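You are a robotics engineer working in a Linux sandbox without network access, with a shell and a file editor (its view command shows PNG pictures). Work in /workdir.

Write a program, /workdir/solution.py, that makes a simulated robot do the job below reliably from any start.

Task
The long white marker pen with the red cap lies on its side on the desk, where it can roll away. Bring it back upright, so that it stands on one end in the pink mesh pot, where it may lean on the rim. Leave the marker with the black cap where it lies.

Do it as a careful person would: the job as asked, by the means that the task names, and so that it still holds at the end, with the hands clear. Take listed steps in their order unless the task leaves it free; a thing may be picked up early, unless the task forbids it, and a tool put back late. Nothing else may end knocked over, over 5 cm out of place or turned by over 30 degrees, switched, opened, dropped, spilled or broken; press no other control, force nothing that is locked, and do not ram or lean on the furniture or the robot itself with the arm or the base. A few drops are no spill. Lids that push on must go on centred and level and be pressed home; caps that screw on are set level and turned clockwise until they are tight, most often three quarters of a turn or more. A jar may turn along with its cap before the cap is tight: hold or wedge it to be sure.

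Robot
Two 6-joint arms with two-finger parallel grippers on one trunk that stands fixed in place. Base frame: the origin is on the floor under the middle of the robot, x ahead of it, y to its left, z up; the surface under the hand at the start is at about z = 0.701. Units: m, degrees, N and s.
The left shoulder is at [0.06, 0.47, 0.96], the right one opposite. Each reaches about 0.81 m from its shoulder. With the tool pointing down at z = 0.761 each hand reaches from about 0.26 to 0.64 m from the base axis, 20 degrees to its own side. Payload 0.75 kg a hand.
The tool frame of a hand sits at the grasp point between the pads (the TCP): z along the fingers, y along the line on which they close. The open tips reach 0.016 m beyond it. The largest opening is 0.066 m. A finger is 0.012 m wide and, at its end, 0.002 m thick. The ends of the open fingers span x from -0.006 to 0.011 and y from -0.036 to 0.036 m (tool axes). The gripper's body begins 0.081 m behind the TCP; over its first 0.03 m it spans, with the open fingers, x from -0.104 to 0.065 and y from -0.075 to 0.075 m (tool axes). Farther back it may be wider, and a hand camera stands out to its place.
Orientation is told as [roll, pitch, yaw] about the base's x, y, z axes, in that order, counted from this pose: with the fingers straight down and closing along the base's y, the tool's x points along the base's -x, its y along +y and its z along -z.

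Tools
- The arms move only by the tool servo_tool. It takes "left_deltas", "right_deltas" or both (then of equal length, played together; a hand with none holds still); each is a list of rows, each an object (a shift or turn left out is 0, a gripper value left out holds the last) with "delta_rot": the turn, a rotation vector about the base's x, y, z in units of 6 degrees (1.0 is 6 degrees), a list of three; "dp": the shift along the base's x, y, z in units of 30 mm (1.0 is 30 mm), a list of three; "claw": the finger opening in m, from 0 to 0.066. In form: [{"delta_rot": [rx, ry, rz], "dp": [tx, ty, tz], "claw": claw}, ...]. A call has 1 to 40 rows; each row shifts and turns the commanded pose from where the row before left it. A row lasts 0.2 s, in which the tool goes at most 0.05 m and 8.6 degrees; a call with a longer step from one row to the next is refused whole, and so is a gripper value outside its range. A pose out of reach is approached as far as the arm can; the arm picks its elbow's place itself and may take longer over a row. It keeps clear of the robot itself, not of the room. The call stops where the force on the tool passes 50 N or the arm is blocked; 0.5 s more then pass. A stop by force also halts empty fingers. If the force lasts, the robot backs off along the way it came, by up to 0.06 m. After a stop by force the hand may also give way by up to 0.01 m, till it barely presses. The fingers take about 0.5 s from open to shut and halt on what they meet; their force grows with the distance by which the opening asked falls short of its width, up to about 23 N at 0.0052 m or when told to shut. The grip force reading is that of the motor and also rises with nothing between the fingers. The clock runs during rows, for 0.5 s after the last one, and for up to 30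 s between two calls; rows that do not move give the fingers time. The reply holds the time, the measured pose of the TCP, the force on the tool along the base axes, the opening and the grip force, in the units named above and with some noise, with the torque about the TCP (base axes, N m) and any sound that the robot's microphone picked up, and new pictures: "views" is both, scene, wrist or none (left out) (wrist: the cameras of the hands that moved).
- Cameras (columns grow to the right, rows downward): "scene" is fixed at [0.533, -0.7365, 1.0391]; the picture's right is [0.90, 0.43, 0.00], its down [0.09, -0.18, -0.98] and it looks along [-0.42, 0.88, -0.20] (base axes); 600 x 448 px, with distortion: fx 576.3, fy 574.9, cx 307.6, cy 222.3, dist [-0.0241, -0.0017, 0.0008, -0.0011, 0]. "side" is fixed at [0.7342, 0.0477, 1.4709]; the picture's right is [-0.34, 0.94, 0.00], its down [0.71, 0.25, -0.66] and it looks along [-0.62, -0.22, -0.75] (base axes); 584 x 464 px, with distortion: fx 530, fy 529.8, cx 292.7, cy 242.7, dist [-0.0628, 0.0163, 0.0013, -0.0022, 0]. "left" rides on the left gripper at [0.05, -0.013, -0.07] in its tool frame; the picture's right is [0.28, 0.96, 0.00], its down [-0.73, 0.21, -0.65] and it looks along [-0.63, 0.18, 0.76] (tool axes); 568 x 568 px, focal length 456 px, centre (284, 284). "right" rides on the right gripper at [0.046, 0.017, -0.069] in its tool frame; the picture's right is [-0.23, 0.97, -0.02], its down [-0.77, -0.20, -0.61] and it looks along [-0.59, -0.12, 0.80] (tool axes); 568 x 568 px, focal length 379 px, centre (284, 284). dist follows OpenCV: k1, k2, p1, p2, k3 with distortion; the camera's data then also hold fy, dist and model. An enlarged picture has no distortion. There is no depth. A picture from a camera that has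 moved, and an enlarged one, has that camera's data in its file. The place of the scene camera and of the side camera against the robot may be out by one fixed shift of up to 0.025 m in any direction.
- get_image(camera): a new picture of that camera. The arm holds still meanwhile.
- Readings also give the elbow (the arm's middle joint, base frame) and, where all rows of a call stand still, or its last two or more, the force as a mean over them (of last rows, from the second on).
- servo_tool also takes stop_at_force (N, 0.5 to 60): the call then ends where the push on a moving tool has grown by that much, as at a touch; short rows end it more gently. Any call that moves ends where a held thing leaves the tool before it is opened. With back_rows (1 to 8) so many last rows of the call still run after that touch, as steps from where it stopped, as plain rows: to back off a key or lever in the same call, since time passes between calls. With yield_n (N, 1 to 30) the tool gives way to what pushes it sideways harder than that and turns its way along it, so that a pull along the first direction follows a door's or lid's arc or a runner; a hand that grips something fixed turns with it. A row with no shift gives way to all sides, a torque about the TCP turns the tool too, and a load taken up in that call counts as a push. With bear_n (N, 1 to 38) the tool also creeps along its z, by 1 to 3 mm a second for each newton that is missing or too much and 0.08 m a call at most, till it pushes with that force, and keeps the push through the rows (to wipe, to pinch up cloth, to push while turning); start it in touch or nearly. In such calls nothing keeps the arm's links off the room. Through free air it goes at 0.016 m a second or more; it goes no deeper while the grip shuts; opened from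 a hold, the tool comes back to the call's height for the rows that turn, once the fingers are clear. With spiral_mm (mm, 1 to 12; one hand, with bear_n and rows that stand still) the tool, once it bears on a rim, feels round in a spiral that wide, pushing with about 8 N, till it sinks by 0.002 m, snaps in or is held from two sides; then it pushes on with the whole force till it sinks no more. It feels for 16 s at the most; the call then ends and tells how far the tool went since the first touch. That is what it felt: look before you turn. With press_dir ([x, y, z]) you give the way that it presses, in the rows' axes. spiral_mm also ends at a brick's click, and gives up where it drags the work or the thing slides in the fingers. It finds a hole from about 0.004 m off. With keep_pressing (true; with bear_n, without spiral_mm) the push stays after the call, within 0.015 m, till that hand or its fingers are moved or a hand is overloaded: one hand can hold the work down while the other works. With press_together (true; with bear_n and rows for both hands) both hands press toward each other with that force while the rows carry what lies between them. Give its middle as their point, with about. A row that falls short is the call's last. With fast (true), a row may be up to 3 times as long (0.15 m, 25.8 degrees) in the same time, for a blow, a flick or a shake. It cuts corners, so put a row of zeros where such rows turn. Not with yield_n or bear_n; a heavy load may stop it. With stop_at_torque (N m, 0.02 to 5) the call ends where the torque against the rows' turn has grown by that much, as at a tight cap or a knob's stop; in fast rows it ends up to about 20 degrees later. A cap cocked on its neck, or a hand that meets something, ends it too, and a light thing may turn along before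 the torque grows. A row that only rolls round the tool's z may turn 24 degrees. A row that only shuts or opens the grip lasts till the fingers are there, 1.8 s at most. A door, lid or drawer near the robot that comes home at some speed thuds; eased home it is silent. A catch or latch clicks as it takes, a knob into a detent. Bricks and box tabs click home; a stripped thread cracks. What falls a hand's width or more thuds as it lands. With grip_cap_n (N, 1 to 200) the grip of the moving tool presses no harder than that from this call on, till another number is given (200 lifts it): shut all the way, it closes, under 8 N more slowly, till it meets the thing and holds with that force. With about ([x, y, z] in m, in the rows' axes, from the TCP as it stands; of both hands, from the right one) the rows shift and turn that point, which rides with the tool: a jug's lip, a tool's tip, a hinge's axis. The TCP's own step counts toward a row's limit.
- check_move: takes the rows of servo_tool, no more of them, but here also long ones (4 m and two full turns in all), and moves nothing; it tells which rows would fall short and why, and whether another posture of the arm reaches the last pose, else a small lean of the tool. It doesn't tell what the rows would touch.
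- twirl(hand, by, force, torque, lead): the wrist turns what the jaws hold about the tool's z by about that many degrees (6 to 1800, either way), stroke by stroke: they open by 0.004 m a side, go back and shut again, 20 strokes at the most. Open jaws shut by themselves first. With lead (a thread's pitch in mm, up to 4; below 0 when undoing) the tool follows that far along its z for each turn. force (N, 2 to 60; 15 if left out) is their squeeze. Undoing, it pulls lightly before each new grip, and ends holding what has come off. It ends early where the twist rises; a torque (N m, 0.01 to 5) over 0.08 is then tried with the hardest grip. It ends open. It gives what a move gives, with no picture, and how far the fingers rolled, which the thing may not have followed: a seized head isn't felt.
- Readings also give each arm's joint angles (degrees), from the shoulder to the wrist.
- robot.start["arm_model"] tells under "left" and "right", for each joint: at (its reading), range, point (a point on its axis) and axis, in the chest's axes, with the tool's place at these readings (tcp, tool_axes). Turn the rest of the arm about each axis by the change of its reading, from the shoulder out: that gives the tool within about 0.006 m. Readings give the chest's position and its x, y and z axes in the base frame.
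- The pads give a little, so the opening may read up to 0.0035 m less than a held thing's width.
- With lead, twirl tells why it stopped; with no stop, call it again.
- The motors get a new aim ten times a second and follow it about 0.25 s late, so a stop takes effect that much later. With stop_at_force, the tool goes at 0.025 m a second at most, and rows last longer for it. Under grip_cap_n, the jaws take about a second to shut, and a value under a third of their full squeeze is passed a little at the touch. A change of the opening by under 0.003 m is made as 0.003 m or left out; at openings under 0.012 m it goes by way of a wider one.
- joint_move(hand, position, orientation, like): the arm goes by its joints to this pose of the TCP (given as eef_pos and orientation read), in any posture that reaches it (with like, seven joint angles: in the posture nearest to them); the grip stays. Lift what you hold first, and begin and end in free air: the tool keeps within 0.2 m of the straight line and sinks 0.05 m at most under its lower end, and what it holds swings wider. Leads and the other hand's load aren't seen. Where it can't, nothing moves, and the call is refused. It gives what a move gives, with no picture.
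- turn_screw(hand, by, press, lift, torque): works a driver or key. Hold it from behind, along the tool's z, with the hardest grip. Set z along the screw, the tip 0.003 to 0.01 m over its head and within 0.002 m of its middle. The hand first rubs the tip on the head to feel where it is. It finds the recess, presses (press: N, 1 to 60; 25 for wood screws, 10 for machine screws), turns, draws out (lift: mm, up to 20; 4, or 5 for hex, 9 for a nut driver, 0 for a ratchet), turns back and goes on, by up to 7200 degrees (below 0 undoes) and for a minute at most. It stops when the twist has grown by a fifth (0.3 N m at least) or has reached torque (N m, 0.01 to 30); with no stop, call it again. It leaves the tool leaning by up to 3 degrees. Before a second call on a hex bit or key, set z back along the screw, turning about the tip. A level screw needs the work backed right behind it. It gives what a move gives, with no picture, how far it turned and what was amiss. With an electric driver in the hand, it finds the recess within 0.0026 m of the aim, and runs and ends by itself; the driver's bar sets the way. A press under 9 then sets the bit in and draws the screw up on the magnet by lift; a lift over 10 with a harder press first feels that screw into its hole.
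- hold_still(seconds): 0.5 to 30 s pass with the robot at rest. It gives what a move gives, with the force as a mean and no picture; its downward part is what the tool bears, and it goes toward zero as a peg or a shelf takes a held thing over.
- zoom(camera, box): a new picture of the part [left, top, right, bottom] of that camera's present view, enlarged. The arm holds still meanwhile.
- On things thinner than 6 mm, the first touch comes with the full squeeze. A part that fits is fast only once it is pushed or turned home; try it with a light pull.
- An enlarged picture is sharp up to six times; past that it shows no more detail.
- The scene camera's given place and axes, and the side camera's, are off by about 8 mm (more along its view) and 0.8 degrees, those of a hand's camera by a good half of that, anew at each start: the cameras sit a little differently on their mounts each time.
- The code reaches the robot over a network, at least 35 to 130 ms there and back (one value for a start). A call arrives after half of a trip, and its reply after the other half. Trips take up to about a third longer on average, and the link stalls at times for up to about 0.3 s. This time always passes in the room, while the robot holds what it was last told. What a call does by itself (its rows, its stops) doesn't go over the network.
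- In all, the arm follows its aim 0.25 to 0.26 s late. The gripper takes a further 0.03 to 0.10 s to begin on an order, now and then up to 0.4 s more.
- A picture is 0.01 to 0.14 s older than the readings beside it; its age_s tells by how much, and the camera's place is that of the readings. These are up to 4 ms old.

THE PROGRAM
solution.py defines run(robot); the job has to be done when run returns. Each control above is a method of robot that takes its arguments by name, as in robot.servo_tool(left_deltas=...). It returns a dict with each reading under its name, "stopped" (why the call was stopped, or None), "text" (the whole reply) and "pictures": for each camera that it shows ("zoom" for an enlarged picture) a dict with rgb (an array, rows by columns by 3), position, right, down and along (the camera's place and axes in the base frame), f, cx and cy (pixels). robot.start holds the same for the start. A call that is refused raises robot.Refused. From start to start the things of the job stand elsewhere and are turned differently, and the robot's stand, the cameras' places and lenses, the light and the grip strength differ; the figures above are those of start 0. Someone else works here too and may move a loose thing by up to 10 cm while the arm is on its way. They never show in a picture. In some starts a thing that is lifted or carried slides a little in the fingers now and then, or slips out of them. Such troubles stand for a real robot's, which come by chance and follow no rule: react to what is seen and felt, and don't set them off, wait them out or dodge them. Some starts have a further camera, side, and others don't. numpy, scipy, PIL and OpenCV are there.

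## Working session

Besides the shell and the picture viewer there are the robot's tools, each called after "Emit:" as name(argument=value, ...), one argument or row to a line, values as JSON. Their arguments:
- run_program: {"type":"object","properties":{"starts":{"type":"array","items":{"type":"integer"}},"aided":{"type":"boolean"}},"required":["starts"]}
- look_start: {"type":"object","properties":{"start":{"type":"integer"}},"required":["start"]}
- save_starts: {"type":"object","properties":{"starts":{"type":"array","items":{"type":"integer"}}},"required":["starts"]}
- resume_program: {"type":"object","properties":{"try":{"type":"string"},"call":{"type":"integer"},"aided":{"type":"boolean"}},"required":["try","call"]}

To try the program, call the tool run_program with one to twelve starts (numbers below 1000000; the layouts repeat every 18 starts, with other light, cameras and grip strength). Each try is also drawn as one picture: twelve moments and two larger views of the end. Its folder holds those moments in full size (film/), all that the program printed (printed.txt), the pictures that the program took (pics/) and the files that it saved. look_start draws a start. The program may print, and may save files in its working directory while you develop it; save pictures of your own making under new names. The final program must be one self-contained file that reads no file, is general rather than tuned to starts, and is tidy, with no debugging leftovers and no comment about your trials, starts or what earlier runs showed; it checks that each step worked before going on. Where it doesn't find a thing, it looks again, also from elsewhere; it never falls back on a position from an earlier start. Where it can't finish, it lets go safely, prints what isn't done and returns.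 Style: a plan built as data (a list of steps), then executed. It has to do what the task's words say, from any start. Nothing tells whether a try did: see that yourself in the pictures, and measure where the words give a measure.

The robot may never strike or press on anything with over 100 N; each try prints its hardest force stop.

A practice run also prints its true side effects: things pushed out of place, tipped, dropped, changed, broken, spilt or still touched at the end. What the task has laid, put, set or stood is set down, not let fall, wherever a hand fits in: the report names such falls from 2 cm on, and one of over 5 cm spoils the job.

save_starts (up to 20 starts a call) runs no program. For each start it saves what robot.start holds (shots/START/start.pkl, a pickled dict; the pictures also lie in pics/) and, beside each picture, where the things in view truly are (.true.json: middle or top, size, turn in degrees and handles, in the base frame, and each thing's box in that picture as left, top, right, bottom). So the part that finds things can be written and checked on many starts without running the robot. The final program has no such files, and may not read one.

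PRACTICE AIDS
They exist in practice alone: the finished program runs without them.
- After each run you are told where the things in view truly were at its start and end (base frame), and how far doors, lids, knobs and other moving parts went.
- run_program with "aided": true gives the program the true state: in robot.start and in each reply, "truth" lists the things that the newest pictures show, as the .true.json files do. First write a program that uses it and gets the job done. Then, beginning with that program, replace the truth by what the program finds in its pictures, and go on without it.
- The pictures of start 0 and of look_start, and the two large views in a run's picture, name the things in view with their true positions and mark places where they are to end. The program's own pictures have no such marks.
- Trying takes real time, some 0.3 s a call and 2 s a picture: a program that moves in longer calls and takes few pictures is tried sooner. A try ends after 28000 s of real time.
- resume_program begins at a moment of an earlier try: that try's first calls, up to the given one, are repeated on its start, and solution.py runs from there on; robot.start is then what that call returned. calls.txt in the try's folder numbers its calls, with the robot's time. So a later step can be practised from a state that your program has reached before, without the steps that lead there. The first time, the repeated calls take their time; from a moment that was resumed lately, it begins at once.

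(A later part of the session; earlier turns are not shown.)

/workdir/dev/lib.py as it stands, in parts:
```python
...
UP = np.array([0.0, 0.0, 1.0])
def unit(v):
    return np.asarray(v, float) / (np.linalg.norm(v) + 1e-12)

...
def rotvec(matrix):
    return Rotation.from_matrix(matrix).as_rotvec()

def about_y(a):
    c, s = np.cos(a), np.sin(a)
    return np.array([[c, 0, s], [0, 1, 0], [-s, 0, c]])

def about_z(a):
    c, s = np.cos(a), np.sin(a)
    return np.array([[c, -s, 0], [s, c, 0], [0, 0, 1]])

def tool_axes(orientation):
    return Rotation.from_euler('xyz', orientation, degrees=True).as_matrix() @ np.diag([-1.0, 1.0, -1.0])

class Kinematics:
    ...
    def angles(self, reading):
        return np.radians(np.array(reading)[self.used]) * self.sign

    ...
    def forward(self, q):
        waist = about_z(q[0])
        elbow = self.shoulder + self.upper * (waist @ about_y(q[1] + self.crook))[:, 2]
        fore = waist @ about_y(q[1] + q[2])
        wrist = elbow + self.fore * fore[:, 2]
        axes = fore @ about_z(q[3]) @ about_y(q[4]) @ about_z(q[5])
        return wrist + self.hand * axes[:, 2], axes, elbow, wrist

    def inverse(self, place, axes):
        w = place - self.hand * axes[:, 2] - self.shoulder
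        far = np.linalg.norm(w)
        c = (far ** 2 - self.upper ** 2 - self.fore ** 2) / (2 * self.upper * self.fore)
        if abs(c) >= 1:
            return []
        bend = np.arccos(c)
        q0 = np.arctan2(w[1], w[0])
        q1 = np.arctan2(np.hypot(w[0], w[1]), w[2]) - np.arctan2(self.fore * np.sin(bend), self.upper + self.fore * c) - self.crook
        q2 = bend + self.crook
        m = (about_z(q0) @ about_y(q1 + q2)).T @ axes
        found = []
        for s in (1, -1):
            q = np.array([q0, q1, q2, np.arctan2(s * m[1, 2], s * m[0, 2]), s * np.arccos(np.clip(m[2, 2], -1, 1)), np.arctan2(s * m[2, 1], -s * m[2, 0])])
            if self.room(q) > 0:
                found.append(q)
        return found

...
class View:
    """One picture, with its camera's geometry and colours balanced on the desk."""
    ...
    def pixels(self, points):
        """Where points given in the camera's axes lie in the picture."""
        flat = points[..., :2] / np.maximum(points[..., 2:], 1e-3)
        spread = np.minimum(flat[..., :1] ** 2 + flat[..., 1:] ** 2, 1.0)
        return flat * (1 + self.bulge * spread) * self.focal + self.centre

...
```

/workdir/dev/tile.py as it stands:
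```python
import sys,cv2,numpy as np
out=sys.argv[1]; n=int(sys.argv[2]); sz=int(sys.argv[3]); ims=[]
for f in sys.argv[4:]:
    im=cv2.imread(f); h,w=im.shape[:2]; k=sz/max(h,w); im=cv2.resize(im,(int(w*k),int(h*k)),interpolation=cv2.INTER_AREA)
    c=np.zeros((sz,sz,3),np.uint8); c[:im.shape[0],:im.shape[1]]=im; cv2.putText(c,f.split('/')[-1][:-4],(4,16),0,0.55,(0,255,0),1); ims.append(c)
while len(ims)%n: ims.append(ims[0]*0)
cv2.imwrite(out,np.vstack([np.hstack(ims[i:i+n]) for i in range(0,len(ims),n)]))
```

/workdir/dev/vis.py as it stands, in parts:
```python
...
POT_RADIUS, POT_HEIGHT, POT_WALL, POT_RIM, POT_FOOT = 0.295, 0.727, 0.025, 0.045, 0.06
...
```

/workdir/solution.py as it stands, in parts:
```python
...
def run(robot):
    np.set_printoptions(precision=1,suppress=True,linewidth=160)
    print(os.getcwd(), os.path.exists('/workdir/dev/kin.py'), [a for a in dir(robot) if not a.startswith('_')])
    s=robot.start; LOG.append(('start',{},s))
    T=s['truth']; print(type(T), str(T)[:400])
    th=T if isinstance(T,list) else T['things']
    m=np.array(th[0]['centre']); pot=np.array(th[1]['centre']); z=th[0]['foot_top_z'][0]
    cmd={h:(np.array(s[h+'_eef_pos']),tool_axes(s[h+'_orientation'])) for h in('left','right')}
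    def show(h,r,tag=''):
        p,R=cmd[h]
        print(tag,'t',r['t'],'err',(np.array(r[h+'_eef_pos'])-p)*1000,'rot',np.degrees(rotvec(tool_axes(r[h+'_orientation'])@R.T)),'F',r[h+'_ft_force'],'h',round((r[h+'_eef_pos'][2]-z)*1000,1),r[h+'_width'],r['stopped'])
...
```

View /workdir/dev/m1.png

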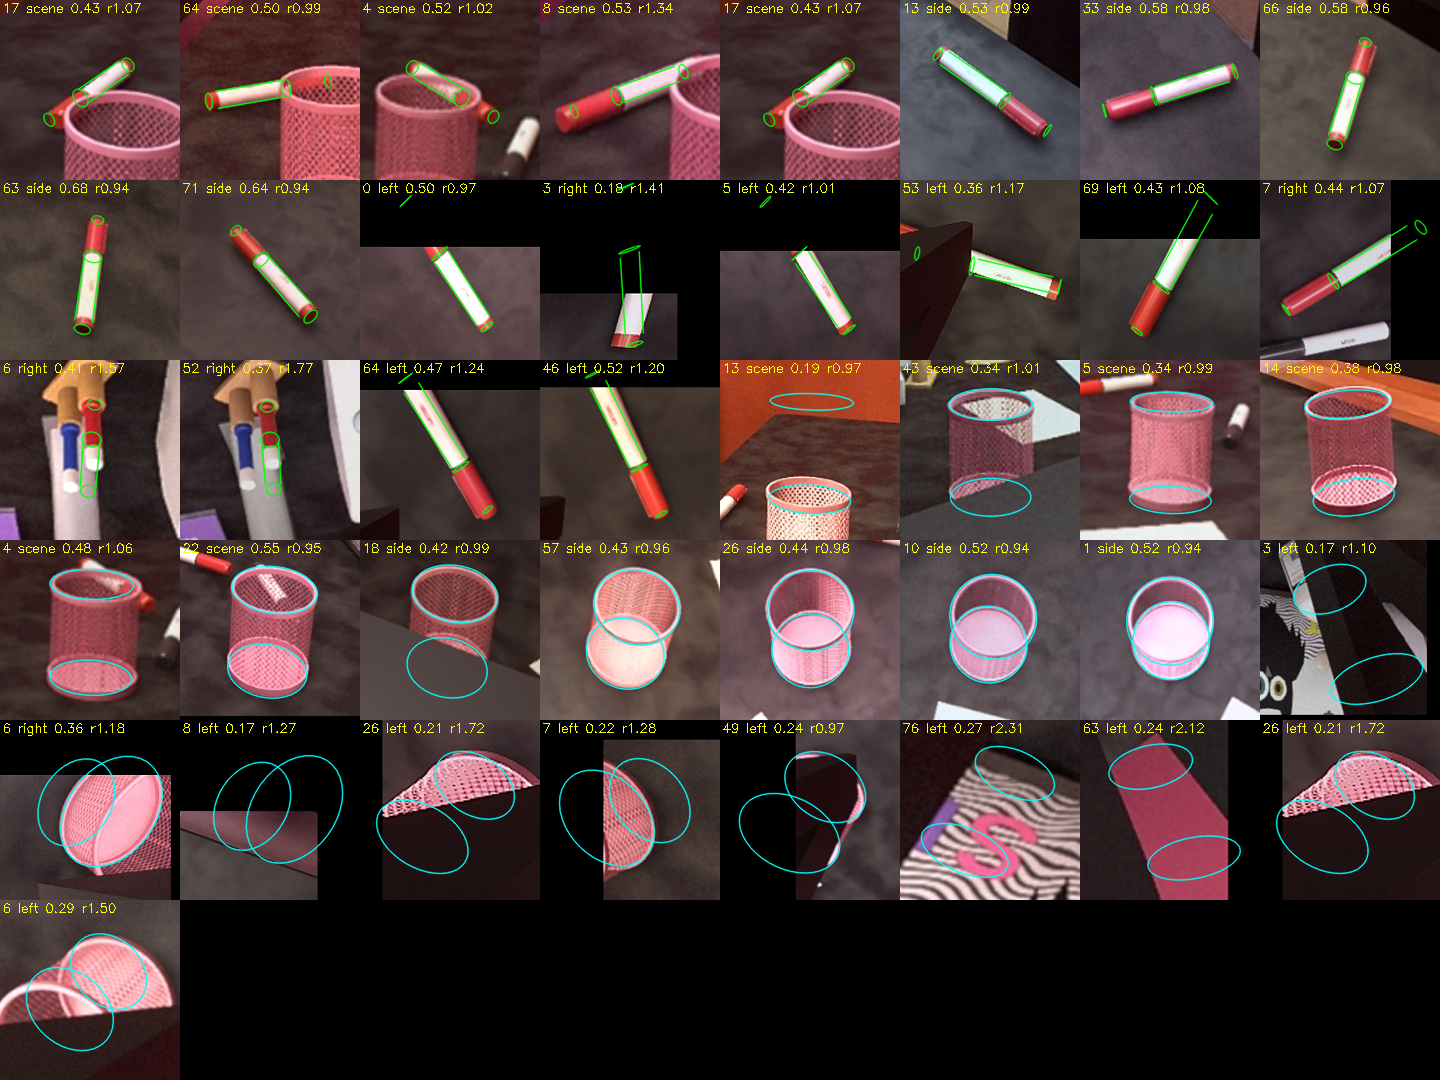

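```bash
cd /workdir && cat > dev/t3.py <<'E'
import pickle,json,sys,time,numpy as np,cv2; sys.path.insert(0,'dev')
import lib as S
def balls(w):
    f=[(0.002,0.003,0.008,0.008),(0,0.007,-0.01,0.013),(0,0.012,-0.032,0.02),(0,0.015,-0.055,0.028)]
    b=[(x,s*(w/2+y),z,r) for x,y,z,r in f for s in(1,-1)]
    b+=[(x,y,-0.085,0.022) for x in(-0.02,0.02) for y in(-0.055,0,0.055)]
    b+=[(0.052,0.013,-0.075,0.018),(0.052,-0.013,-0.075,0.018),(-0.085,0,-0.115,0.032),(-0.05,0,-0.12,0.02),(0,0,-0.115,0.035),(0,0,-0.16,0.035),(0,0,-0.2,0.04)]
    return np.array(b)
ims=[]
for s,c in [(10,'scene'),(3,'scene'),(17,'scene'),(14,'scene')]:
    d=pickle.load(open(f'shots/{s}/start.pkl','rb')); p=d['pictures'][c]; v=S.View(c,p,0.75)
    k=1.25; im=cv2.resize((255*(p['rgb'][:,:,::-1]/255)**0.6).astype(np.uint8),None,fx=k,fy=k)
    P=lambda X:(v.pixels((X-v.place)@v.axes)*k).astype(np.int32)
    for h in('left','right'):
        R=S.tool_axes(d[h+'_orientation']); B=balls(0.066); X=B[:,:3]@R.T+d[h+'_eef_pos']
        for x,r in zip(X,B[:,3]):
            cv2.circle(im,tuple(P(x).tolist()),int(k*r*v.focal[0]/((x-v.place)@v.axes)[2]),(0,255,0),1)
    for z in(0.833,0.783):
        cv2.polylines(im,[P(np.array([[0.17,y,z] for y in np.linspace(-0.3,0.58,20)]))],False,(255,255,0),1)
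    ims.append(im)
cv2.imwrite('dev/m1.png',np.vstack([np.hstack(ims[:2]),np.hstack(ims[2:])]))
E
python3 dev/t3.py
```

```text
(no output)
```

View /workdir/dev/m1.png

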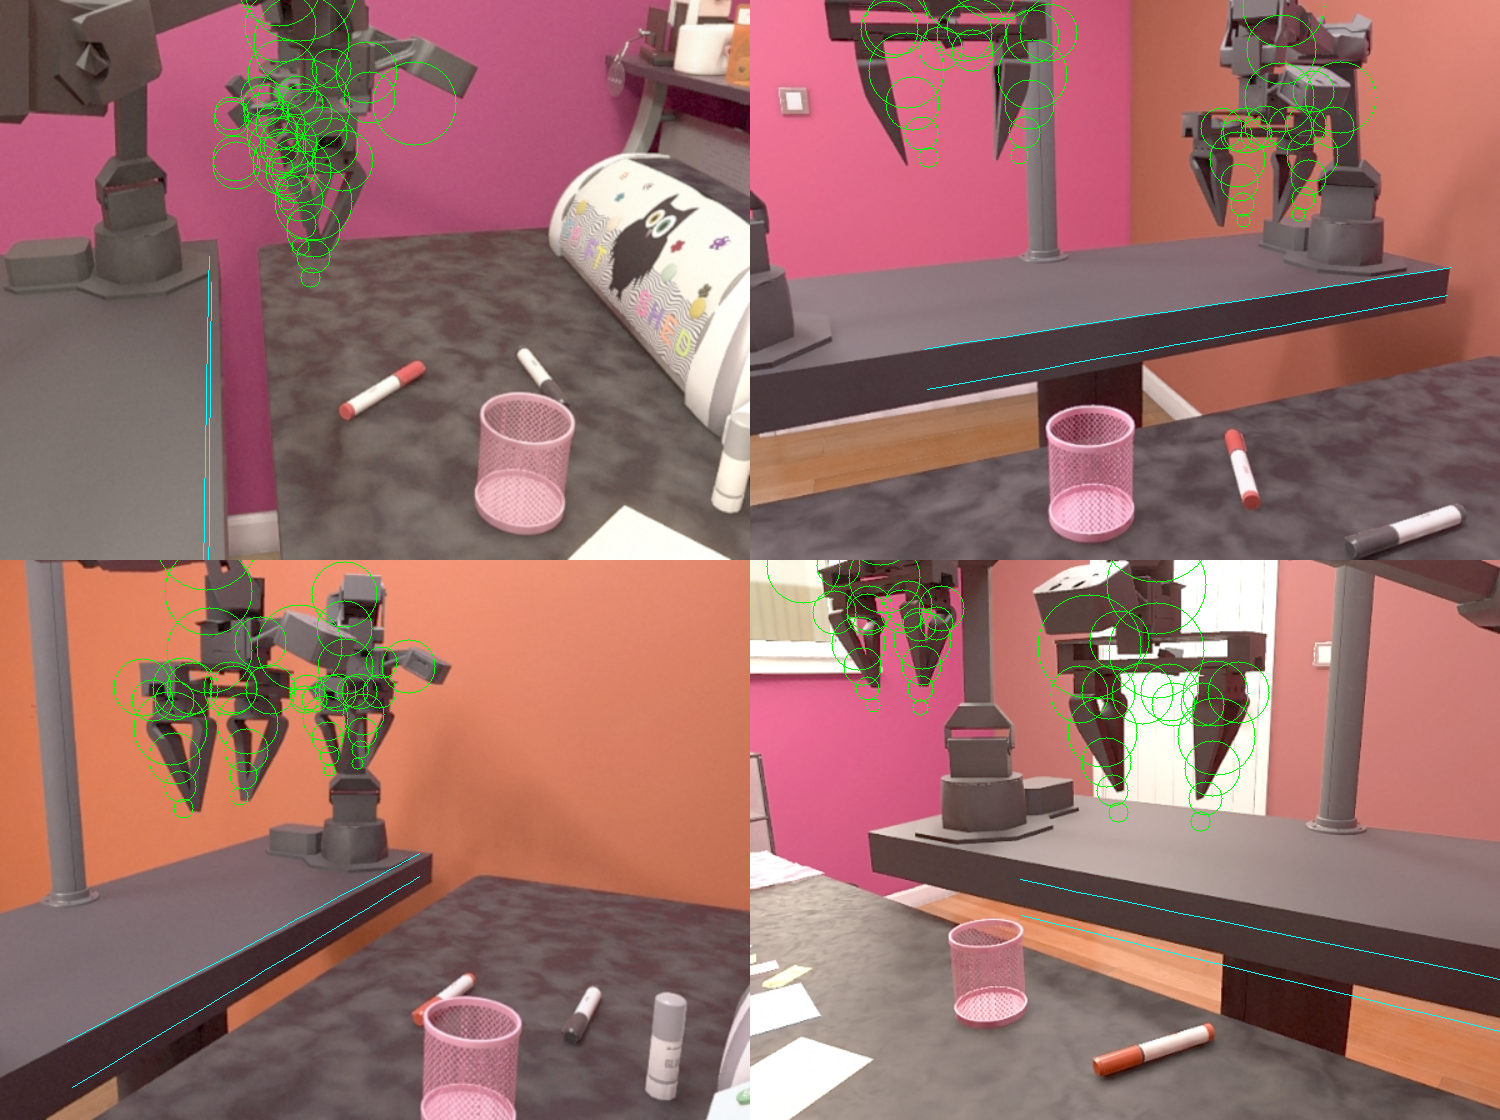

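```bash
cd /workdir && python3 - <<'E'
s=open('dev/kin.py').read()
i=s.index("    def inverse(")
s=s[:i]+'''    def inverse(self, place, axes, spare=np.radians(4)):
        """The posture for a tool pose, or None where a joint would come too near its end."""
        wrist = place - self.hand * axes[:, 2] - self.shoulder
        cosine = (wrist @ wrist - self.upper ** 2 - self.fore ** 2) / (2 * self.upper * self.fore)
        if abs(cosine) >= np.cos(4 * spare):
            return None
        bend = np.arccos(cosine)
        waist = np.arctan2(wrist[1], wrist[0])
        lean = np.arctan2(np.hypot(*wrist[:2]), wrist[2]) - np.arctan2(self.fore * np.sin(bend), self.upper + self.fore * cosine)
        rest = (about_z(waist) @ about_y(lean + bend)).T @ axes
        q = np.array([waist, lean - self.crook, bend + self.crook, np.arctan2(rest[1, 2], rest[0, 2]),
                      np.arccos(np.clip(rest[2, 2], -1, 1)), np.arctan2(rest[2, 1], -rest[2, 0])])
        return q if self.room(q) > spare else None

    def room(self, q):
        return min((q - self.limits[:, 0]).min(), (self.limits[:, 1] - q).min())
'''
open('dev/kin.py','w').write(s)
E
cat > dev/ex2.py <<'E'
import pickle, itertools
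LOG=[]
FINGER=[(0.002,0.003,0.008,0.008),(0,0.007,-0.01,0.013),(0,0.012,-0.032,0.02),(0,0.015,-0.055,0.028)]
BODY=[(x,y,-0.085,0.022) for x in(-0.02,0.02) for y in(-0.055,0,0.055)]+[(0.052,0.013,-0.075,0.018),(0.052,-0.013,-0.075,0.018),(-0.093,0,-0.122,0.032),(-0.05,0,-0.125,0.02),(0,0,-0.115,0.035),(0,0,-0.16,0.035),(0,0,-0.2,0.04)]
def balls(k,q,w):
    B=np.array([(x,s*(w/2+y),z,r) for x,y,z,r in FINGER for s in(1,-1)]+BODY)
    p,R,e,wr=k.forward(q)
    X=np.vstack([B[:,:3]@R.T+p,np.linspace(wr,e,7)[1:]]); return X,np.concatenate([B[:,3],np.full(6,0.04)])
def run(robot):
    np.set_printoptions(precision=1,suppress=True,linewidth=160)
    st=robot.start; LOG.append(('start',{},st,None,'')); last=[st]
    K={h:Kinematics(st['arm_model'][h],np.array(st['chest position'])) for h in('left','right')}
    aim={h:K[h].inverse(np.array(st[h+'_eef_pos']),tool_axes(st[h+'_orientation']),0) for h in K}
    def call(name,tag='',**kw):
        r=getattr(robot,name)(**kw); LOG.append((name,kw,r,dict(aim),tag))
        if 'left_eef_pos' in r: last[0]=r
        return r
    def pose(h): return np.array(last[0][h+'_eef_pos']),tool_axes(last[0][h+'_orientation'])
    def go(h,q,tag='',claw=None,step=0.03,hold=0):
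        k=K[h]
        for n in range(1,41):
            P=[k.forward(x)[:2] for x in np.linspace(aim[h],q,n+1)]
            D=[(b[0]-a[0],np.degrees(rotvec(b[1]@a[1].T))) for a,b in zip(P,P[1:])]
            if max(np.linalg.norm(d[0]) for d in D)<step and max(np.linalg.norm(d[1]) for d in D)<8 and np.abs(q-aim[h]).max()/n<0.17: break
        rows=[{'dp':(a/0.03).tolist(),'delta_rot':(b/6).tolist()} for a,b in D]+[{'dp':[0,0,0]}]*hold
        if claw is not None: rows[0]['claw']=claw
        aim[h]=q; r=call('servo_tool',tag,**{h+'_deltas':rows})
        print(tag,h,'t',r['t'],'lag',np.degrees(q-k.angles(r[h+'_joint angles'])),(pose(h)[0]-k.forward(q)[0])*1000,'z',r[h+'_eef_pos'][2],'F',r[h+'_ft_force'][2],r[h+'_width'],r['stopped'],[l for l in r['text'].split('\n') if 'reach' in l or 'sound' in l or 'hear' in l])
    def nudge(h,dp,tag='',**kw):
        p,R=K[h].forward(aim[h])[:2]; go(h,K[h].inverse(p+dp,R,0),tag,**kw)
    def look(tag):
        r=call('servo_tool','look '+tag,left_deltas=[{'dp':[0,0,0]}],right_deltas=[{'dp':[0,0,0]}],views='both')
        print('look',tag,list(r['pictures']),[(t['centre'],t['yaw'],t['tilt']) for t in r['truth'][:2]]); return r['truth']
    def lookout(h,T,z):
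        k=K[h]; d=(T-k.shoulder)*[1,1,0]; r=np.clip(np.linalg.norm(d)-0.2,0.2,0.42); d=unit(d)
        return k.inverse(k.shoulder*[1,1,0]+d*r+UP*z,np.column_stack([-d,np.cross(UP,d),-UP]),0)
    try:
        th=st['truth']; L=th[0]['size'][0]; desk=th[0]['foot_top_z'][0]
        def state(th):
            y=np.radians(th[0]['yaw']); return np.array(th[0]['centre']),np.array([np.cos(y),np.sin(y),0]),np.array(th[1]['centre'])*[1,1,0]+UP*desk
        m,ax,pot=state(th)
        go('right',lookout('right',pot,desk+0.3),'lookout'); go('left',lookout('left',m,desk+0.3),'lookout')
        m,ax,pot=state(look('survey'))
        def margin(h,q,w):
            X,r=balls(K[h],q,w)
            beam=np.hypot(np.maximum(X[:,0]-0.18,0),np.maximum(np.abs(X[:,2]-0.803)-0.03,0))-r
            po=np.hypot(np.maximum(np.hypot(*(X-pot)[:,:2].T)-POT_RADIUS*L,0),np.maximum(X[:,2]-desk-POT_HEIGHT*L,0))-r
            return min(beam.min(),po[4:].min(),(X[:,2]-r-desk)[6:].min()+0.015)
        def grasp(end,sign,al):
            d=-end*ax; z=np.sin(al)*d-np.cos(al)*UP; x=sign*(np.cos(al)*d+np.sin(al)*UP)
            R=np.column_stack([x,np.cross(z,x),z]); g=m+end*ax*(L/2-0.02)
            p=g-0.010*z; p[2]=desk+0.018
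            return p,R,R.T@d,R.T@(m+d*L/2-p)
        opts=[]
        for h,end,sign,al in itertools.product(K,(1,-1),(1,-1),np.radians([20,30])):
            p,R,dl,tip=grasp(end,sign,al); back=UP if sign>0 else -R[:,2]
            q=K[h].inverse(p,R); qh=K[h].inverse(p+0.1*back,R)
            if q is None or qh is None or np.abs(q-qh).max()>1 or margin(h,q,0.05)<0.01: continue
            for hd in np.radians(np.arange(0,360,10)):
                f=np.array([np.cos(hd),np.sin(hd),0]); z=np.cos(al)*f-np.sin(al)*UP; x=sign*(-np.cos(al)*UP-np.sin(al)*f)
                R2=np.column_stack([x,np.cross(z,x),z]); p2=pot+UP*0.003-R2@tip
                q2=K[h].inverse(p2,R2); q3=K[h].inverse(p2+UP*(POT_HEIGHT*L+0.06),R2)
                if q2 is None or q3 is None or np.abs(q2-q3).max()>1.2 or min(q2[4],q3[4])<0.3: continue
                mg=min(margin(h,q2,0.02),margin(h,q,0.05))
                opts.append((np.abs(q3-qh).max()+0.3*np.abs(qh-aim[h]).max()+100*max(0.03-mg,0)+(sign>0)*1+(end<0)*0.5-3*al,h,end,sign,al,R2,mg))
        opts.sort(key=lambda o:o[0]); print(len(opts),sorted(set(o[1:4] for o in opts)))
        if not opts: return
        _,h,end,sign,al,R2,mg=opts[0]; k=K[h]; print(h,end,sign,al,mg)
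        p,R,dl,tip=grasp(end,sign,al); back=UP if sign>0 else -R[:,2]
        q=k.inverse(p+0.1*back+0.08*UP,R,0)
        if q is not None: go(h,q,'high')
        go(h,k.inverse(p+0.1*back,R,0),'hover',claw=0.05); m,ax,pot=state(look('hover')); p,R,dl,tip=grasp(end,sign,al)
        go(h,k.inverse(p+0.05*UP,R,0),'low'); nudge(h,p+0.03*UP-pose(h)[0],'low2'); look('low')
        nudge(h,p+0.008*UP-pose(h)[0],'low3')
        for i in range(8):
            z0=pose(h)[0][2]; nudge(h,-0.003*UP,'touch')
            if z0-pose(h)[0][2]<0.0008: break
        print('touch at',(pose(h)[0]-p)*1000)
        nudge(h,0.012*UP,'ease'); look('touch')
        nudge(h,0*UP,'shut',claw=0.0,hold=2); look('shut')
        nudge(h,0.1*UP,'lift'); m2,_,pot=state(look('lift'))
        p2=pot+UP*0.003-R2@tip
        go(h,k.inverse(p2+UP*(POT_HEIGHT*L+0.06),R2,0),'carry')
        nudge(h,p2+UP*(POT_HEIGHT*L+0.025)-pose(h)[0],'above'); th=look('above'); mm,_,pot=state(th)
        nudge(h,(pot-mm)*[1,1,0]-0.05*UP,'in'); look('in')
        nudge(h,UP*(p2[2]+0.012-pose(h)[0][2]),'in2',step=0.015)
        for i in range(8):
            z0=pose(h)[0][2]; nudge(h,-0.003*UP,'floor')
            if z0-pose(h)[0][2]<0.0008: break
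        look('floor'); nudge(h,0.008*UP,'ease')
        nudge(h,0*UP,'open',claw=0.045,hold=3); look('open')
        nudge(h,0.08*UP,'up',step=0.015)
        go(h,lookout(h,pot,desk+0.33),'lookout',claw=0.066); look('end')
    finally:
        pickle.dump(LOG,open('log.pkl','wb'))
E
cat dev/kin.py dev/vis.py > dev/lib.py; cat dev/lib.py dev/ex2.py > solution.py
```

```text
(no output)
```

Emit:
run_program(
  starts=[2,4],
  aided=true,
)

```text
start 2: the program ran to its end; ended at 47 s after 39 calls; force stops 0; side effects: none; picture: runs/006_start2/film.png
truly, at the start (base frame, m): marker pen middle [0.338, 0.164, 0.715], turned -107.0 degrees; pen pot middle [0.383, -0.061, 0.756], turned 74.0 degrees; cream mount board blank middle [0.516, -0.156, 0.707], turned -53.0 degrees; marker pen middle [0.495, 0.108, 0.715], turned -86.0 degrees; plotter start button middle [0.653, -0.055, 0.762], slid to -0.0 (shut 0.0, open 0.002); plotter unload button middle [0.674, -0.069, 0.781], slid to -0.0 (shut 0.0, open 0.002); plotter power button middle [0.675, -0.042, 0.781], slid to -0.0 (shut 0.0, open 0.002); glue stick middle [0.581, 0.311, 0.752], turned 34.0 degrees; red plotter pen middle [0.696, -0.13, 0.753], turned -98.0 degrees; plotter front door middle [0.67, 0.264, 0.809], turned to -0.0 degrees (shut 0.0, open 106.0); blue plotter pen middle [0.692, -0.158, 0.753], turned -98.0 degrees; blue mount board blank middle [0.568, -0.34, 0.707], turned -85.0 degrees; plotter pen stand middle [0.694, -0.144, 0.725], turned -98.0 degrees
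truly, at the end (base frame, m): marker pen middle [0.383, -0.06, 0.779], turned -39.0 degrees; pen pot middle [0.383, -0.061, 0.756], turned 74.0 degrees; cream mount board blank middle [0.516, -0.156, 0.707], turned -53.0 degrees; star gift tag middle [0.48, -0.411, 0.707], turned -99.0 degrees
truly, parts that move: plotter start button slides from 0 (shut) to 2 (open) mm: -0 at the start, -0 to -0 on the way, -0 at the end; plotter unload button slides from 0 (shut) to 2 (open) mm: -0 at the start, -0 to -0 on the way, -0 at the end; plotter power button slides from 0 (shut) to 2 (open) mm: -0 at the start, -0 to -0 on the way, -0 at the end; plotter front door turns from 0 (shut) to 106 (open) degrees: -0 at the start, -0 to -0 on the way, -0 at the end
uch ['scene', 'right', 'left'] [([0.338, 0.164, 0.715], -107.0, 0), ([0.383, -0.061, 0.756], 74.0, 0)]
shut right t 19.6 lag [ 0.3 -0.2 -1.3 -2.7  0.4  2.7] [-3.6 -5.7 -8.8] z 0.7235 F 0.0 0.0191 None []
look shut ['scene', 'right', 'left'] [([0.331, 0.166, 0.716], -107.0, 2), ([0.383, -0.061, 0.756], 74.0, 0)]
lift right t 21.9 lag [ 0.3 -2.2 -0.8 -2.1 -0.2  2.2] [ -4.9  -8.5 -29.9] z 0.8024 F -9.3 0.0191 None []
look lift ['scene', 'right', 'left'] [([0.329, 0.163, 0.793], -107.0, 3), ([0.383, -0.061, 0.756], 74.0, 0)]
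carry right t 26.8 lag [ 0.3 -2.9  2.4 -1.6 -1.4  1.8] [  0.1   1.3 -16.9] z 0.9737 F -3.9 0.0183 None []
above right t 27.6 lag [ 0.2 -2.1  1.7 -1.2 -1.8  1.9] [ -0.6  -1.9 -11.5] z 0.961 F -1.8 0.0183 None []
look above ['scene', 'right', 'left'] [([0.378, -0.06, 0.912], 62.0, 91), ([0.383, -0.061, 0.756], 74.0, 0)]
in right t 29.4 lag [ 0.1  0.4  1.7 -1.4 -1.8  2.2] [-1.8 -0.6  8.5] z 0.931 F 5.5 0.0183 None []
look in ['scene', 'right', 'left'] [([0.382, -0.058, 0.88], 40.0, 90), ([0.383, -0.061, 0.756], 74.0, 0)]
in2 right t 32.1 lag [ 0.1  0.7  0.9 -1.8 -1.3  2. ] [-1.8 -0.5  7.2] z 0.8431 F 5.6 0.0183 None []
floor right t 32.9 lag [ 0.1  0.5  0.9 -1.8 -1.3  2. ] [-2.3 -1.1  5.6] z 0.8385 F 4.8 0.0183 None []
floor right t 33.7 lag [ 0.1  0.5  0.8 -1.7 -1.2  1.9] [-2.  -1.5  4.6] z 0.8345 F 5.3 0.0183 None []
floor right t 34.5 lag [ 0.2  0.6  0.7 -1.8 -1.3  2. ] [-1.7 -1.8  5.9] z 0.8328 F 4.4 0.0183 None []
floor right t 35.3 lag [ 0.2  0.7  0.7 -1.7 -1.2  2. ] [-1.4 -1.9  6.2] z 0.8301 F 5.0 0.0183 None []
floor right t 36.1 lag [ 0.2  0.9  0.6 -1.5 -1.4  2. ] [-0.9 -2.1  8.2] z 0.8291 F 8.6 0.0183 None []
floor right t 37.0 lag [ 0.2  1.1  0.5 -1.4 -1.5  2. ] [-0.5 -2.  11.2] z 0.8291 F 10.5 0.0183 None []
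look floor ['scene', 'right', 'left'] [([0.383, -0.059, 0.779], 45.0, 90), ([0.383, -0.061, 0.756], 74.0, 0)]
ease right t 38.6 lag [ 0.2  0.2  0.7 -1.1 -1.   1.4] [-0.4 -1.8  3.1] z 0.829 F 4.4 0.0183 None []
open right t 40.2 lag [ 0.3  0.2  0.7 -1.6 -1.   2. ] [-1.2 -2.7  1.9] z 0.8278 F 4.2 0.0452 None []
look open ['scene', 'right', 'left'] [([0.383, -0.061, 0.779], -56.0, 90), ([0.383, -0.061, 0.756], 74.0, 0)]
up right t 42.9 lag [ 0.3 -2.4  0.7 -1.1 -1.1  1.7] [ -1.5  -5.7 -18.4] z 0.8875 F -8.4 0.0452 None []
lookout right t 46.5 lag [ 0.4 -1.3  1.3 -0.9 -1.3  1.3] [ 1.   2.1 -0.5] z 1.0355 F 5.7 0.0659 None []
look end ['scene', 'right', 'left'] [([0.383, -0.06, 0.779], -39.0, 90), ([0.383, -0.061, 0.756], 74.0, 0)]

start 4: the program crashed; ended at 30 s after 24 calls; force stops 0; side effects: none; picture: runs/006_start4/film.png
truly, at the start (base frame, m): marker pen middle [0.451, 0.259, 0.816], turned -46.0 degrees; pen pot middle [0.486, -0.006, 0.862], turned 162.0 degrees; marker pen middle [0.548, 0.125, 0.816], turned -90.0 degrees; star gift tag middle [0.504, -0.458, 0.807], turned -117.0 degrees; glue stick middle [0.585, 0.34, 0.854], turned 64.0 degrees; leaf gift tag middle [0.522, -0.541, 0.807], turned -47.0 degrees
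truly, at the end (base frame, m): marker pen middle [0.502, 0.276, 0.816], turned -41.0 degrees; pen pot middle [0.486, -0.006, 0.862], turned 162.0 degrees; marker pen middle [0.548, 0.125, 0.816], turned -90.0 degrees; plotter start button middle [0.713, -0.071, 0.869], slid to -0.0 (shut 0.0, open 0.002); plotter power button middle [0.738, -0.058, 0.89], slid to -0.0 (shut 0.0, open 0.002); plotter unload button middle [0.736, -0.088, 0.89], slid to -0.0 (shut 0.0, open 0.002); cream mount board blank middle [0.539, -0.217, 0.807], turned -136.0 degrees; red plotter pen middle [0.764, -0.168, 0.859], turned -73.0 degrees; blue plotter pen middle [0.773, -0.199, 0.859], turned -73.0 degrees; glue stick middle [0.585, 0.34, 0.854], turned 64.0 degrees; plotter front door middle [0.757, 0.287, 0.922], turned to -0.0 degrees (shut 0.0, open 106.0); plotter pen stand middle [0.769, -0.183, 0.828], turned -73.0 degrees
truly, parts that move: plotter front door turns from 0 (shut) to 106 (open) degrees: -0 at the start, -0 to -0 on the way, -0 at the end; plotter start button slides from 0 (shut) to 2 (open) mm: -0 at the start, -0 to -0 on the way, -0 at the end; plotter power button slides from 0 (shut) to 2 (open) mm: -0 at the start, -0 to -0 on the way, -0 at the end; plotter unload button slides from 0 (shut) to 2 (open) mm: -0 at the start, -0 to -0 on the way, -0 at the end
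 0.8361 F 3.9 0.05 None []
touch left t 14.4 lag [-0.9  1.  -0.1  0.4 -1.8 -1. ] [-0.8  1.1  5.9] z 0.8333 F 5.3 0.05 None []
touch left t 15.2 lag [-0.9  1.  -0.1  0.6 -1.8 -1.1] [-1.1  1.1  5.8] z 0.8302 F 5.2 0.05 None []
touch left t 15.9 lag [-0.9  0.9 -0.2  0.8 -1.7 -1.3] [-1.3  1.2  5.3] z 0.8267 F 5.0 0.05 None []
touch left t 16.7 lag [-0.9  1.  -0.1  0.2 -1.9 -0.6] [-1.   0.9  6.4] z 0.8248 F 8.6 0.0499 None []
touch left t 17.4 lag [-1.   1.6 -0.3 -0.2 -2.  -0.1] [-0.8  1.1  9.1] z 0.8245 F 15.3 0.0494 None []
touch at [ 4.5 -2.6  0.5]
ease left t 18.2 lag [-0.7 -0.1 -0.3  1.1 -1.  -1.8] [-2.9  2.  -2.4] z 0.825 F -5.6 0.0502 None []
look touch ['scene', 'right', 'left'] [([0.502, 0.276, 0.816], -41.0, 36), ([0.486, -0.006, 0.862], 162.0, 0)]
shut left t 20.5 lag [-0.7 -0.1 -0.3  0.9 -1.4 -1.6] [-3.8  1.9 -2.5] z 0.8249 F -3.7 0.0 None []
look shut ['scene', 'right', 'left'] [([0.502, 0.276, 0.816], -41.0, 36), ([0.486, -0.006, 0.862], 162.0, 0)]
lift left t 22.7 lag [-0.7 -1.2 -0.3  1.9 -1.1 -2. ] [ -4.5   2.1 -10. ] z 0.9174 F -9.5 0.0 None []
look lift ['scene', 'right', 'left'] [([0.502, 0.276, 0.816], -41.0, 36), ([0.486, -0.006, 0.862], 162.0, 0)]
carry left t 28.6 lag [-0.1 -0.7  1.3  1.7 -2.1 -1.4] [-0.7  1.9 -4.5] z 1.1155 F -7.8 0.0 None []
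above left t 29.6 lag [ 0.1 -0.5  1.5  1.2 -2.3 -1.2] [ 0.4  2.8 -0.1] z 1.0893 F 6.3 0.0 None []
look above ['scene', 'right', 'left'] [([0.502, 0.276, 0.816], -41.0, 36), ([0.486, -0.006, 0.862], 162.0, 0)]
Traceback (most recent call last):
  File "solution.py", line 436, in run
    nudge(h,(pot-mm)*[1,1,0]-0.05*UP,'in'); look('in')
    ~~~~~^^^^^^^^^^^^^^^^^^^^^^^^^^^^^^^^^
  File "solution.py", line 381, in nudge
    p,R=K[h].forward(aim[h])[:2]; go(h,K[h].inverse(p+dp,R,0),tag,**kw)
                                  ~~^^^^^^^^^^^^^^^^^^^^^^^^^^^^^^^^^^^
  File "solution.py", line 373, in go
    P=[k.forward(x)[:2] for x in np.linspace(aim[h],q,n+1)]
                                 ~~~~~~~~~~~^^^^^^^^^^^^^^
TypeError: unsupported operand type(s) for -: 'NoneType' and 'float'
```

View /workdir/runs/006_start2/film.png

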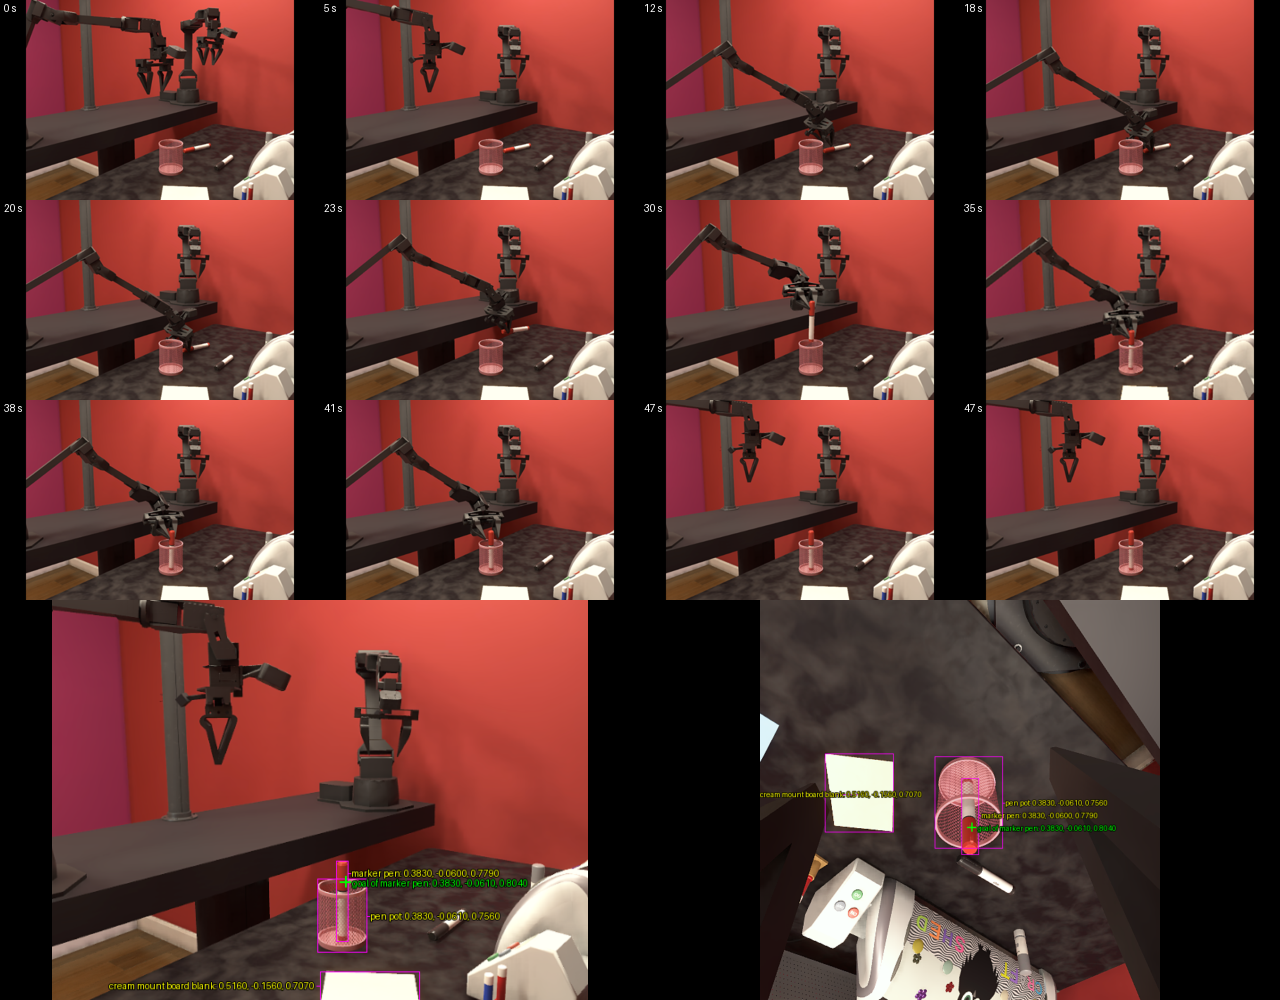

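```bash
cd /workdir; head -19 runs/006_start2/printed.txt | cut -c1-200; head -14 runs/006_start4/printed.txt | cut -c1-200; ls runs/006_start2/pics/*.png | xargs -n1 basename | tr '\n' ' '
```

```text
lookout right t 2.0 lag [ 0.2 -1.4  1.4 -0.8 -1.2  0.2] [ 0.4  3.4 -0.4] z 1.0056 F 3.6 0.0659 None []
lookout left t 3.8 lag [-0.6 -0.4  0.7  0.5 -0.9 -0.1] [ 1.  -0.1  2.2] z 1.0082 F 4.7 0.0659 None []
look survey ['scene', 'right', 'left'] [([0.338, 0.164, 0.715], -107.0, 0), ([0.383, -0.061, 0.756], 74.0, 0)]
157 [('left', -1, -1), ('left', -1, 1), ('left', 1, -1), ('left', 1, 1), ('right', 1, -1), ('right', 1, 1)]
right 1 -1 0.5235987755982988 0.021469633516808247
high right t 7.5 lag [ 0.7  1.1 -1.3 -2.3 -1.   2.2] [-0.8 -7.4  2.5] z 0.8931 F 2.0 0.0659 None []
hover right t 8.7 lag [ 0.6  1.3 -1.  -3.  -0.3  2.8] [ 0.1 -3.5  7.1] z 0.8177 F 5.1 0.0499 None []
look hover ['scene', 'right', 'left'] [([0.338, 0.164, 0.715], -107.0, 0), ([0.383, -0.061, 0.756], 74.0, 0)]
low right t 10.8 lag [ 0.5  1.2 -2.1 -2.7  0.3  3. ] [-1.9 -6.   1.8] z 0.7758 F 3.3 0.0499 None []
low2 right t 11.7 lag [ 0.5  1.1 -2.1 -2.6 -0.1  2.9] [-2.3 -7.2  0.1] z 0.7523 F 6.3 0.0499 None []
look low ['scene', 'right', 'left'] [([0.338, 0.164, 0.715], -107.0, 0), ([0.383, -0.061, 0.756], 74.0, 0)]
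low3 right t 13.3 lag [ 0.5  1.1 -2.1 -2.8 -0.   2.9] [-2.3 -6.6  0.3] z 0.7326 F 7.2 0.0499 None []
touch right t 14.1 lag [ 0.5  1.1 -2.1 -2.8 -0.   2.8] [-2.4 -6.7  0.3] z 0.7296 F 7.1 0.0499 None []
touch right t 14.9 lag [ 0.5  1.  -1.9 -2.8 -0.1  3. ] [-2.2 -5.7  0.7] z 0.727 F 8.4 0.0499 None []
touch right t 15.7 lag [ 0.5  1.  -1.8 -2.8 -0.2  3. ] [-2.3 -6.1  0.4] z 0.7237 F 7.9 0.0499 None []
touch right t 16.6 lag [ 0.5  1.4 -1.9 -2.7 -0.4  3. ] [-2.2 -5.9  3.4] z 0.7237 F 12.6 0.0499 None []
touch at [ 0.   0.9 -0.3]
ease right t 17.4 lag [ 0.5 -0.2 -1.3 -3.   0.5  2.9] [-2.2 -6.  -8.7] z 0.7236 F 1.3 0.0499 None []
look touch ['scene', 'right', 'left'] [([0.338, 0.164, 0.715], -107.0, 0), ([0.383, -0.061, 0.756], 74.0, 0)]
lookout right t 3.4 lag [ 0.1  0.1 -0.3  0.  -0.5 -0. ] [-1.  -2.6 -1.1] z 1.1049 F -8.7 0.066 None []
lookout left t 5.2 lag [-0.4 -0.8  0.9  0.6 -0.8  0. ] [ 1.2 -1.4  1.1] z 1.1071 F 8.2 0.066 None []
look survey ['scene', 'right', 'left'] [([0.451, 0.259, 0.816], -46.0, 0), ([0.486, -0.006, 0.862], 162.0, 0)]
38 [('left', -1, -1), ('left', -1, 1), ('left', 1, 1)]
left -1 -1 0.5235987755982988 0.026042000000000138
high left t 8.1 lag [-0.9  0.6  0.6  1.4 -2.  -1.6] [-2.3  0.9  6.1] z 0.9967 F 6.6 0.066 None []
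hover left t 9.2 lag [-1.   0.9  0.5  1.  -2.5 -1.4] [-1.6  0.5  7.4] z 0.918 F 7.0 0.05 None []
look hover ['scene', 'right', 'left'] [([0.451, 0.259, 0.816], -46.0, 0), ([0.486, -0.006, 0.862], 162.0, 0)]
low left t 11.2 lag [-1.1  0.9 -0.8  1.6 -1.7 -2.1] [-5.9  4.   1.4] z 0.8754 F 3.9 0.05 None []
low2 left t 11.9 lag [-1.   1.1 -0.8  1.1 -1.8 -1.8] [-5.7  3.8  2.5] z 0.8551 F 3.3 0.05 None []
look low ['scene', 'right', 'left'] [([0.5, 0.275, 0.816], -39.0, 36), ([0.486, -0.006, 0.862], 162.0, 0)]
low3 left t 13.7 lag [-0.9  0.9 -0.2  0.8 -1.8 -1.5] [-1.1  1.   5.7] z 0.8361 F 3.9 0.05 None []
touch left t 14.4 lag [-0.9  1.  -0.1  0.4 -1.8 -1. ] [-0.8  1.1  5.9] z 0.8333 F 5.3 0.05 None []
touch left t 15.2 lag [-0.9  1.  -0.1  0.6 -1.8 -1.1] [-1.1  1.1  5.8] z 0.8302 F 5.2 0.05 None []
000_left.png 000_right.png 000_scene.png 000_side.png 003_left.png 003_right.png 003_scene.png 006_left.png 006_right.png 006_scene.png 009_left.png 009_right.png 009_scene.png 016_left.png 016_right.png 016_scene.png 018_left.png 018_right.png 018_scene.png 020_left.png 020_right.png 020_scene.png 023_left.png 023_right.png 023_scene.png 025_left.png 025_right.png 025_scene.png 034_left.png 034_right.png 034_scene.png 037_left.png 037_right.png 037_scene.png 041_left.png 041_right.png 041_scene.png 
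```

```bash
cd /workdir && P=runs/006_start2/pics; python3 dev/tile.py dev/m1.png 4 375 $P/003_left.png $P/006_right.png $P/009_right.png $P/016_right.png $P/020_right.png $P/023_right.png $P/034_right.png $P/023_left.png
```

```text
(no output)
```

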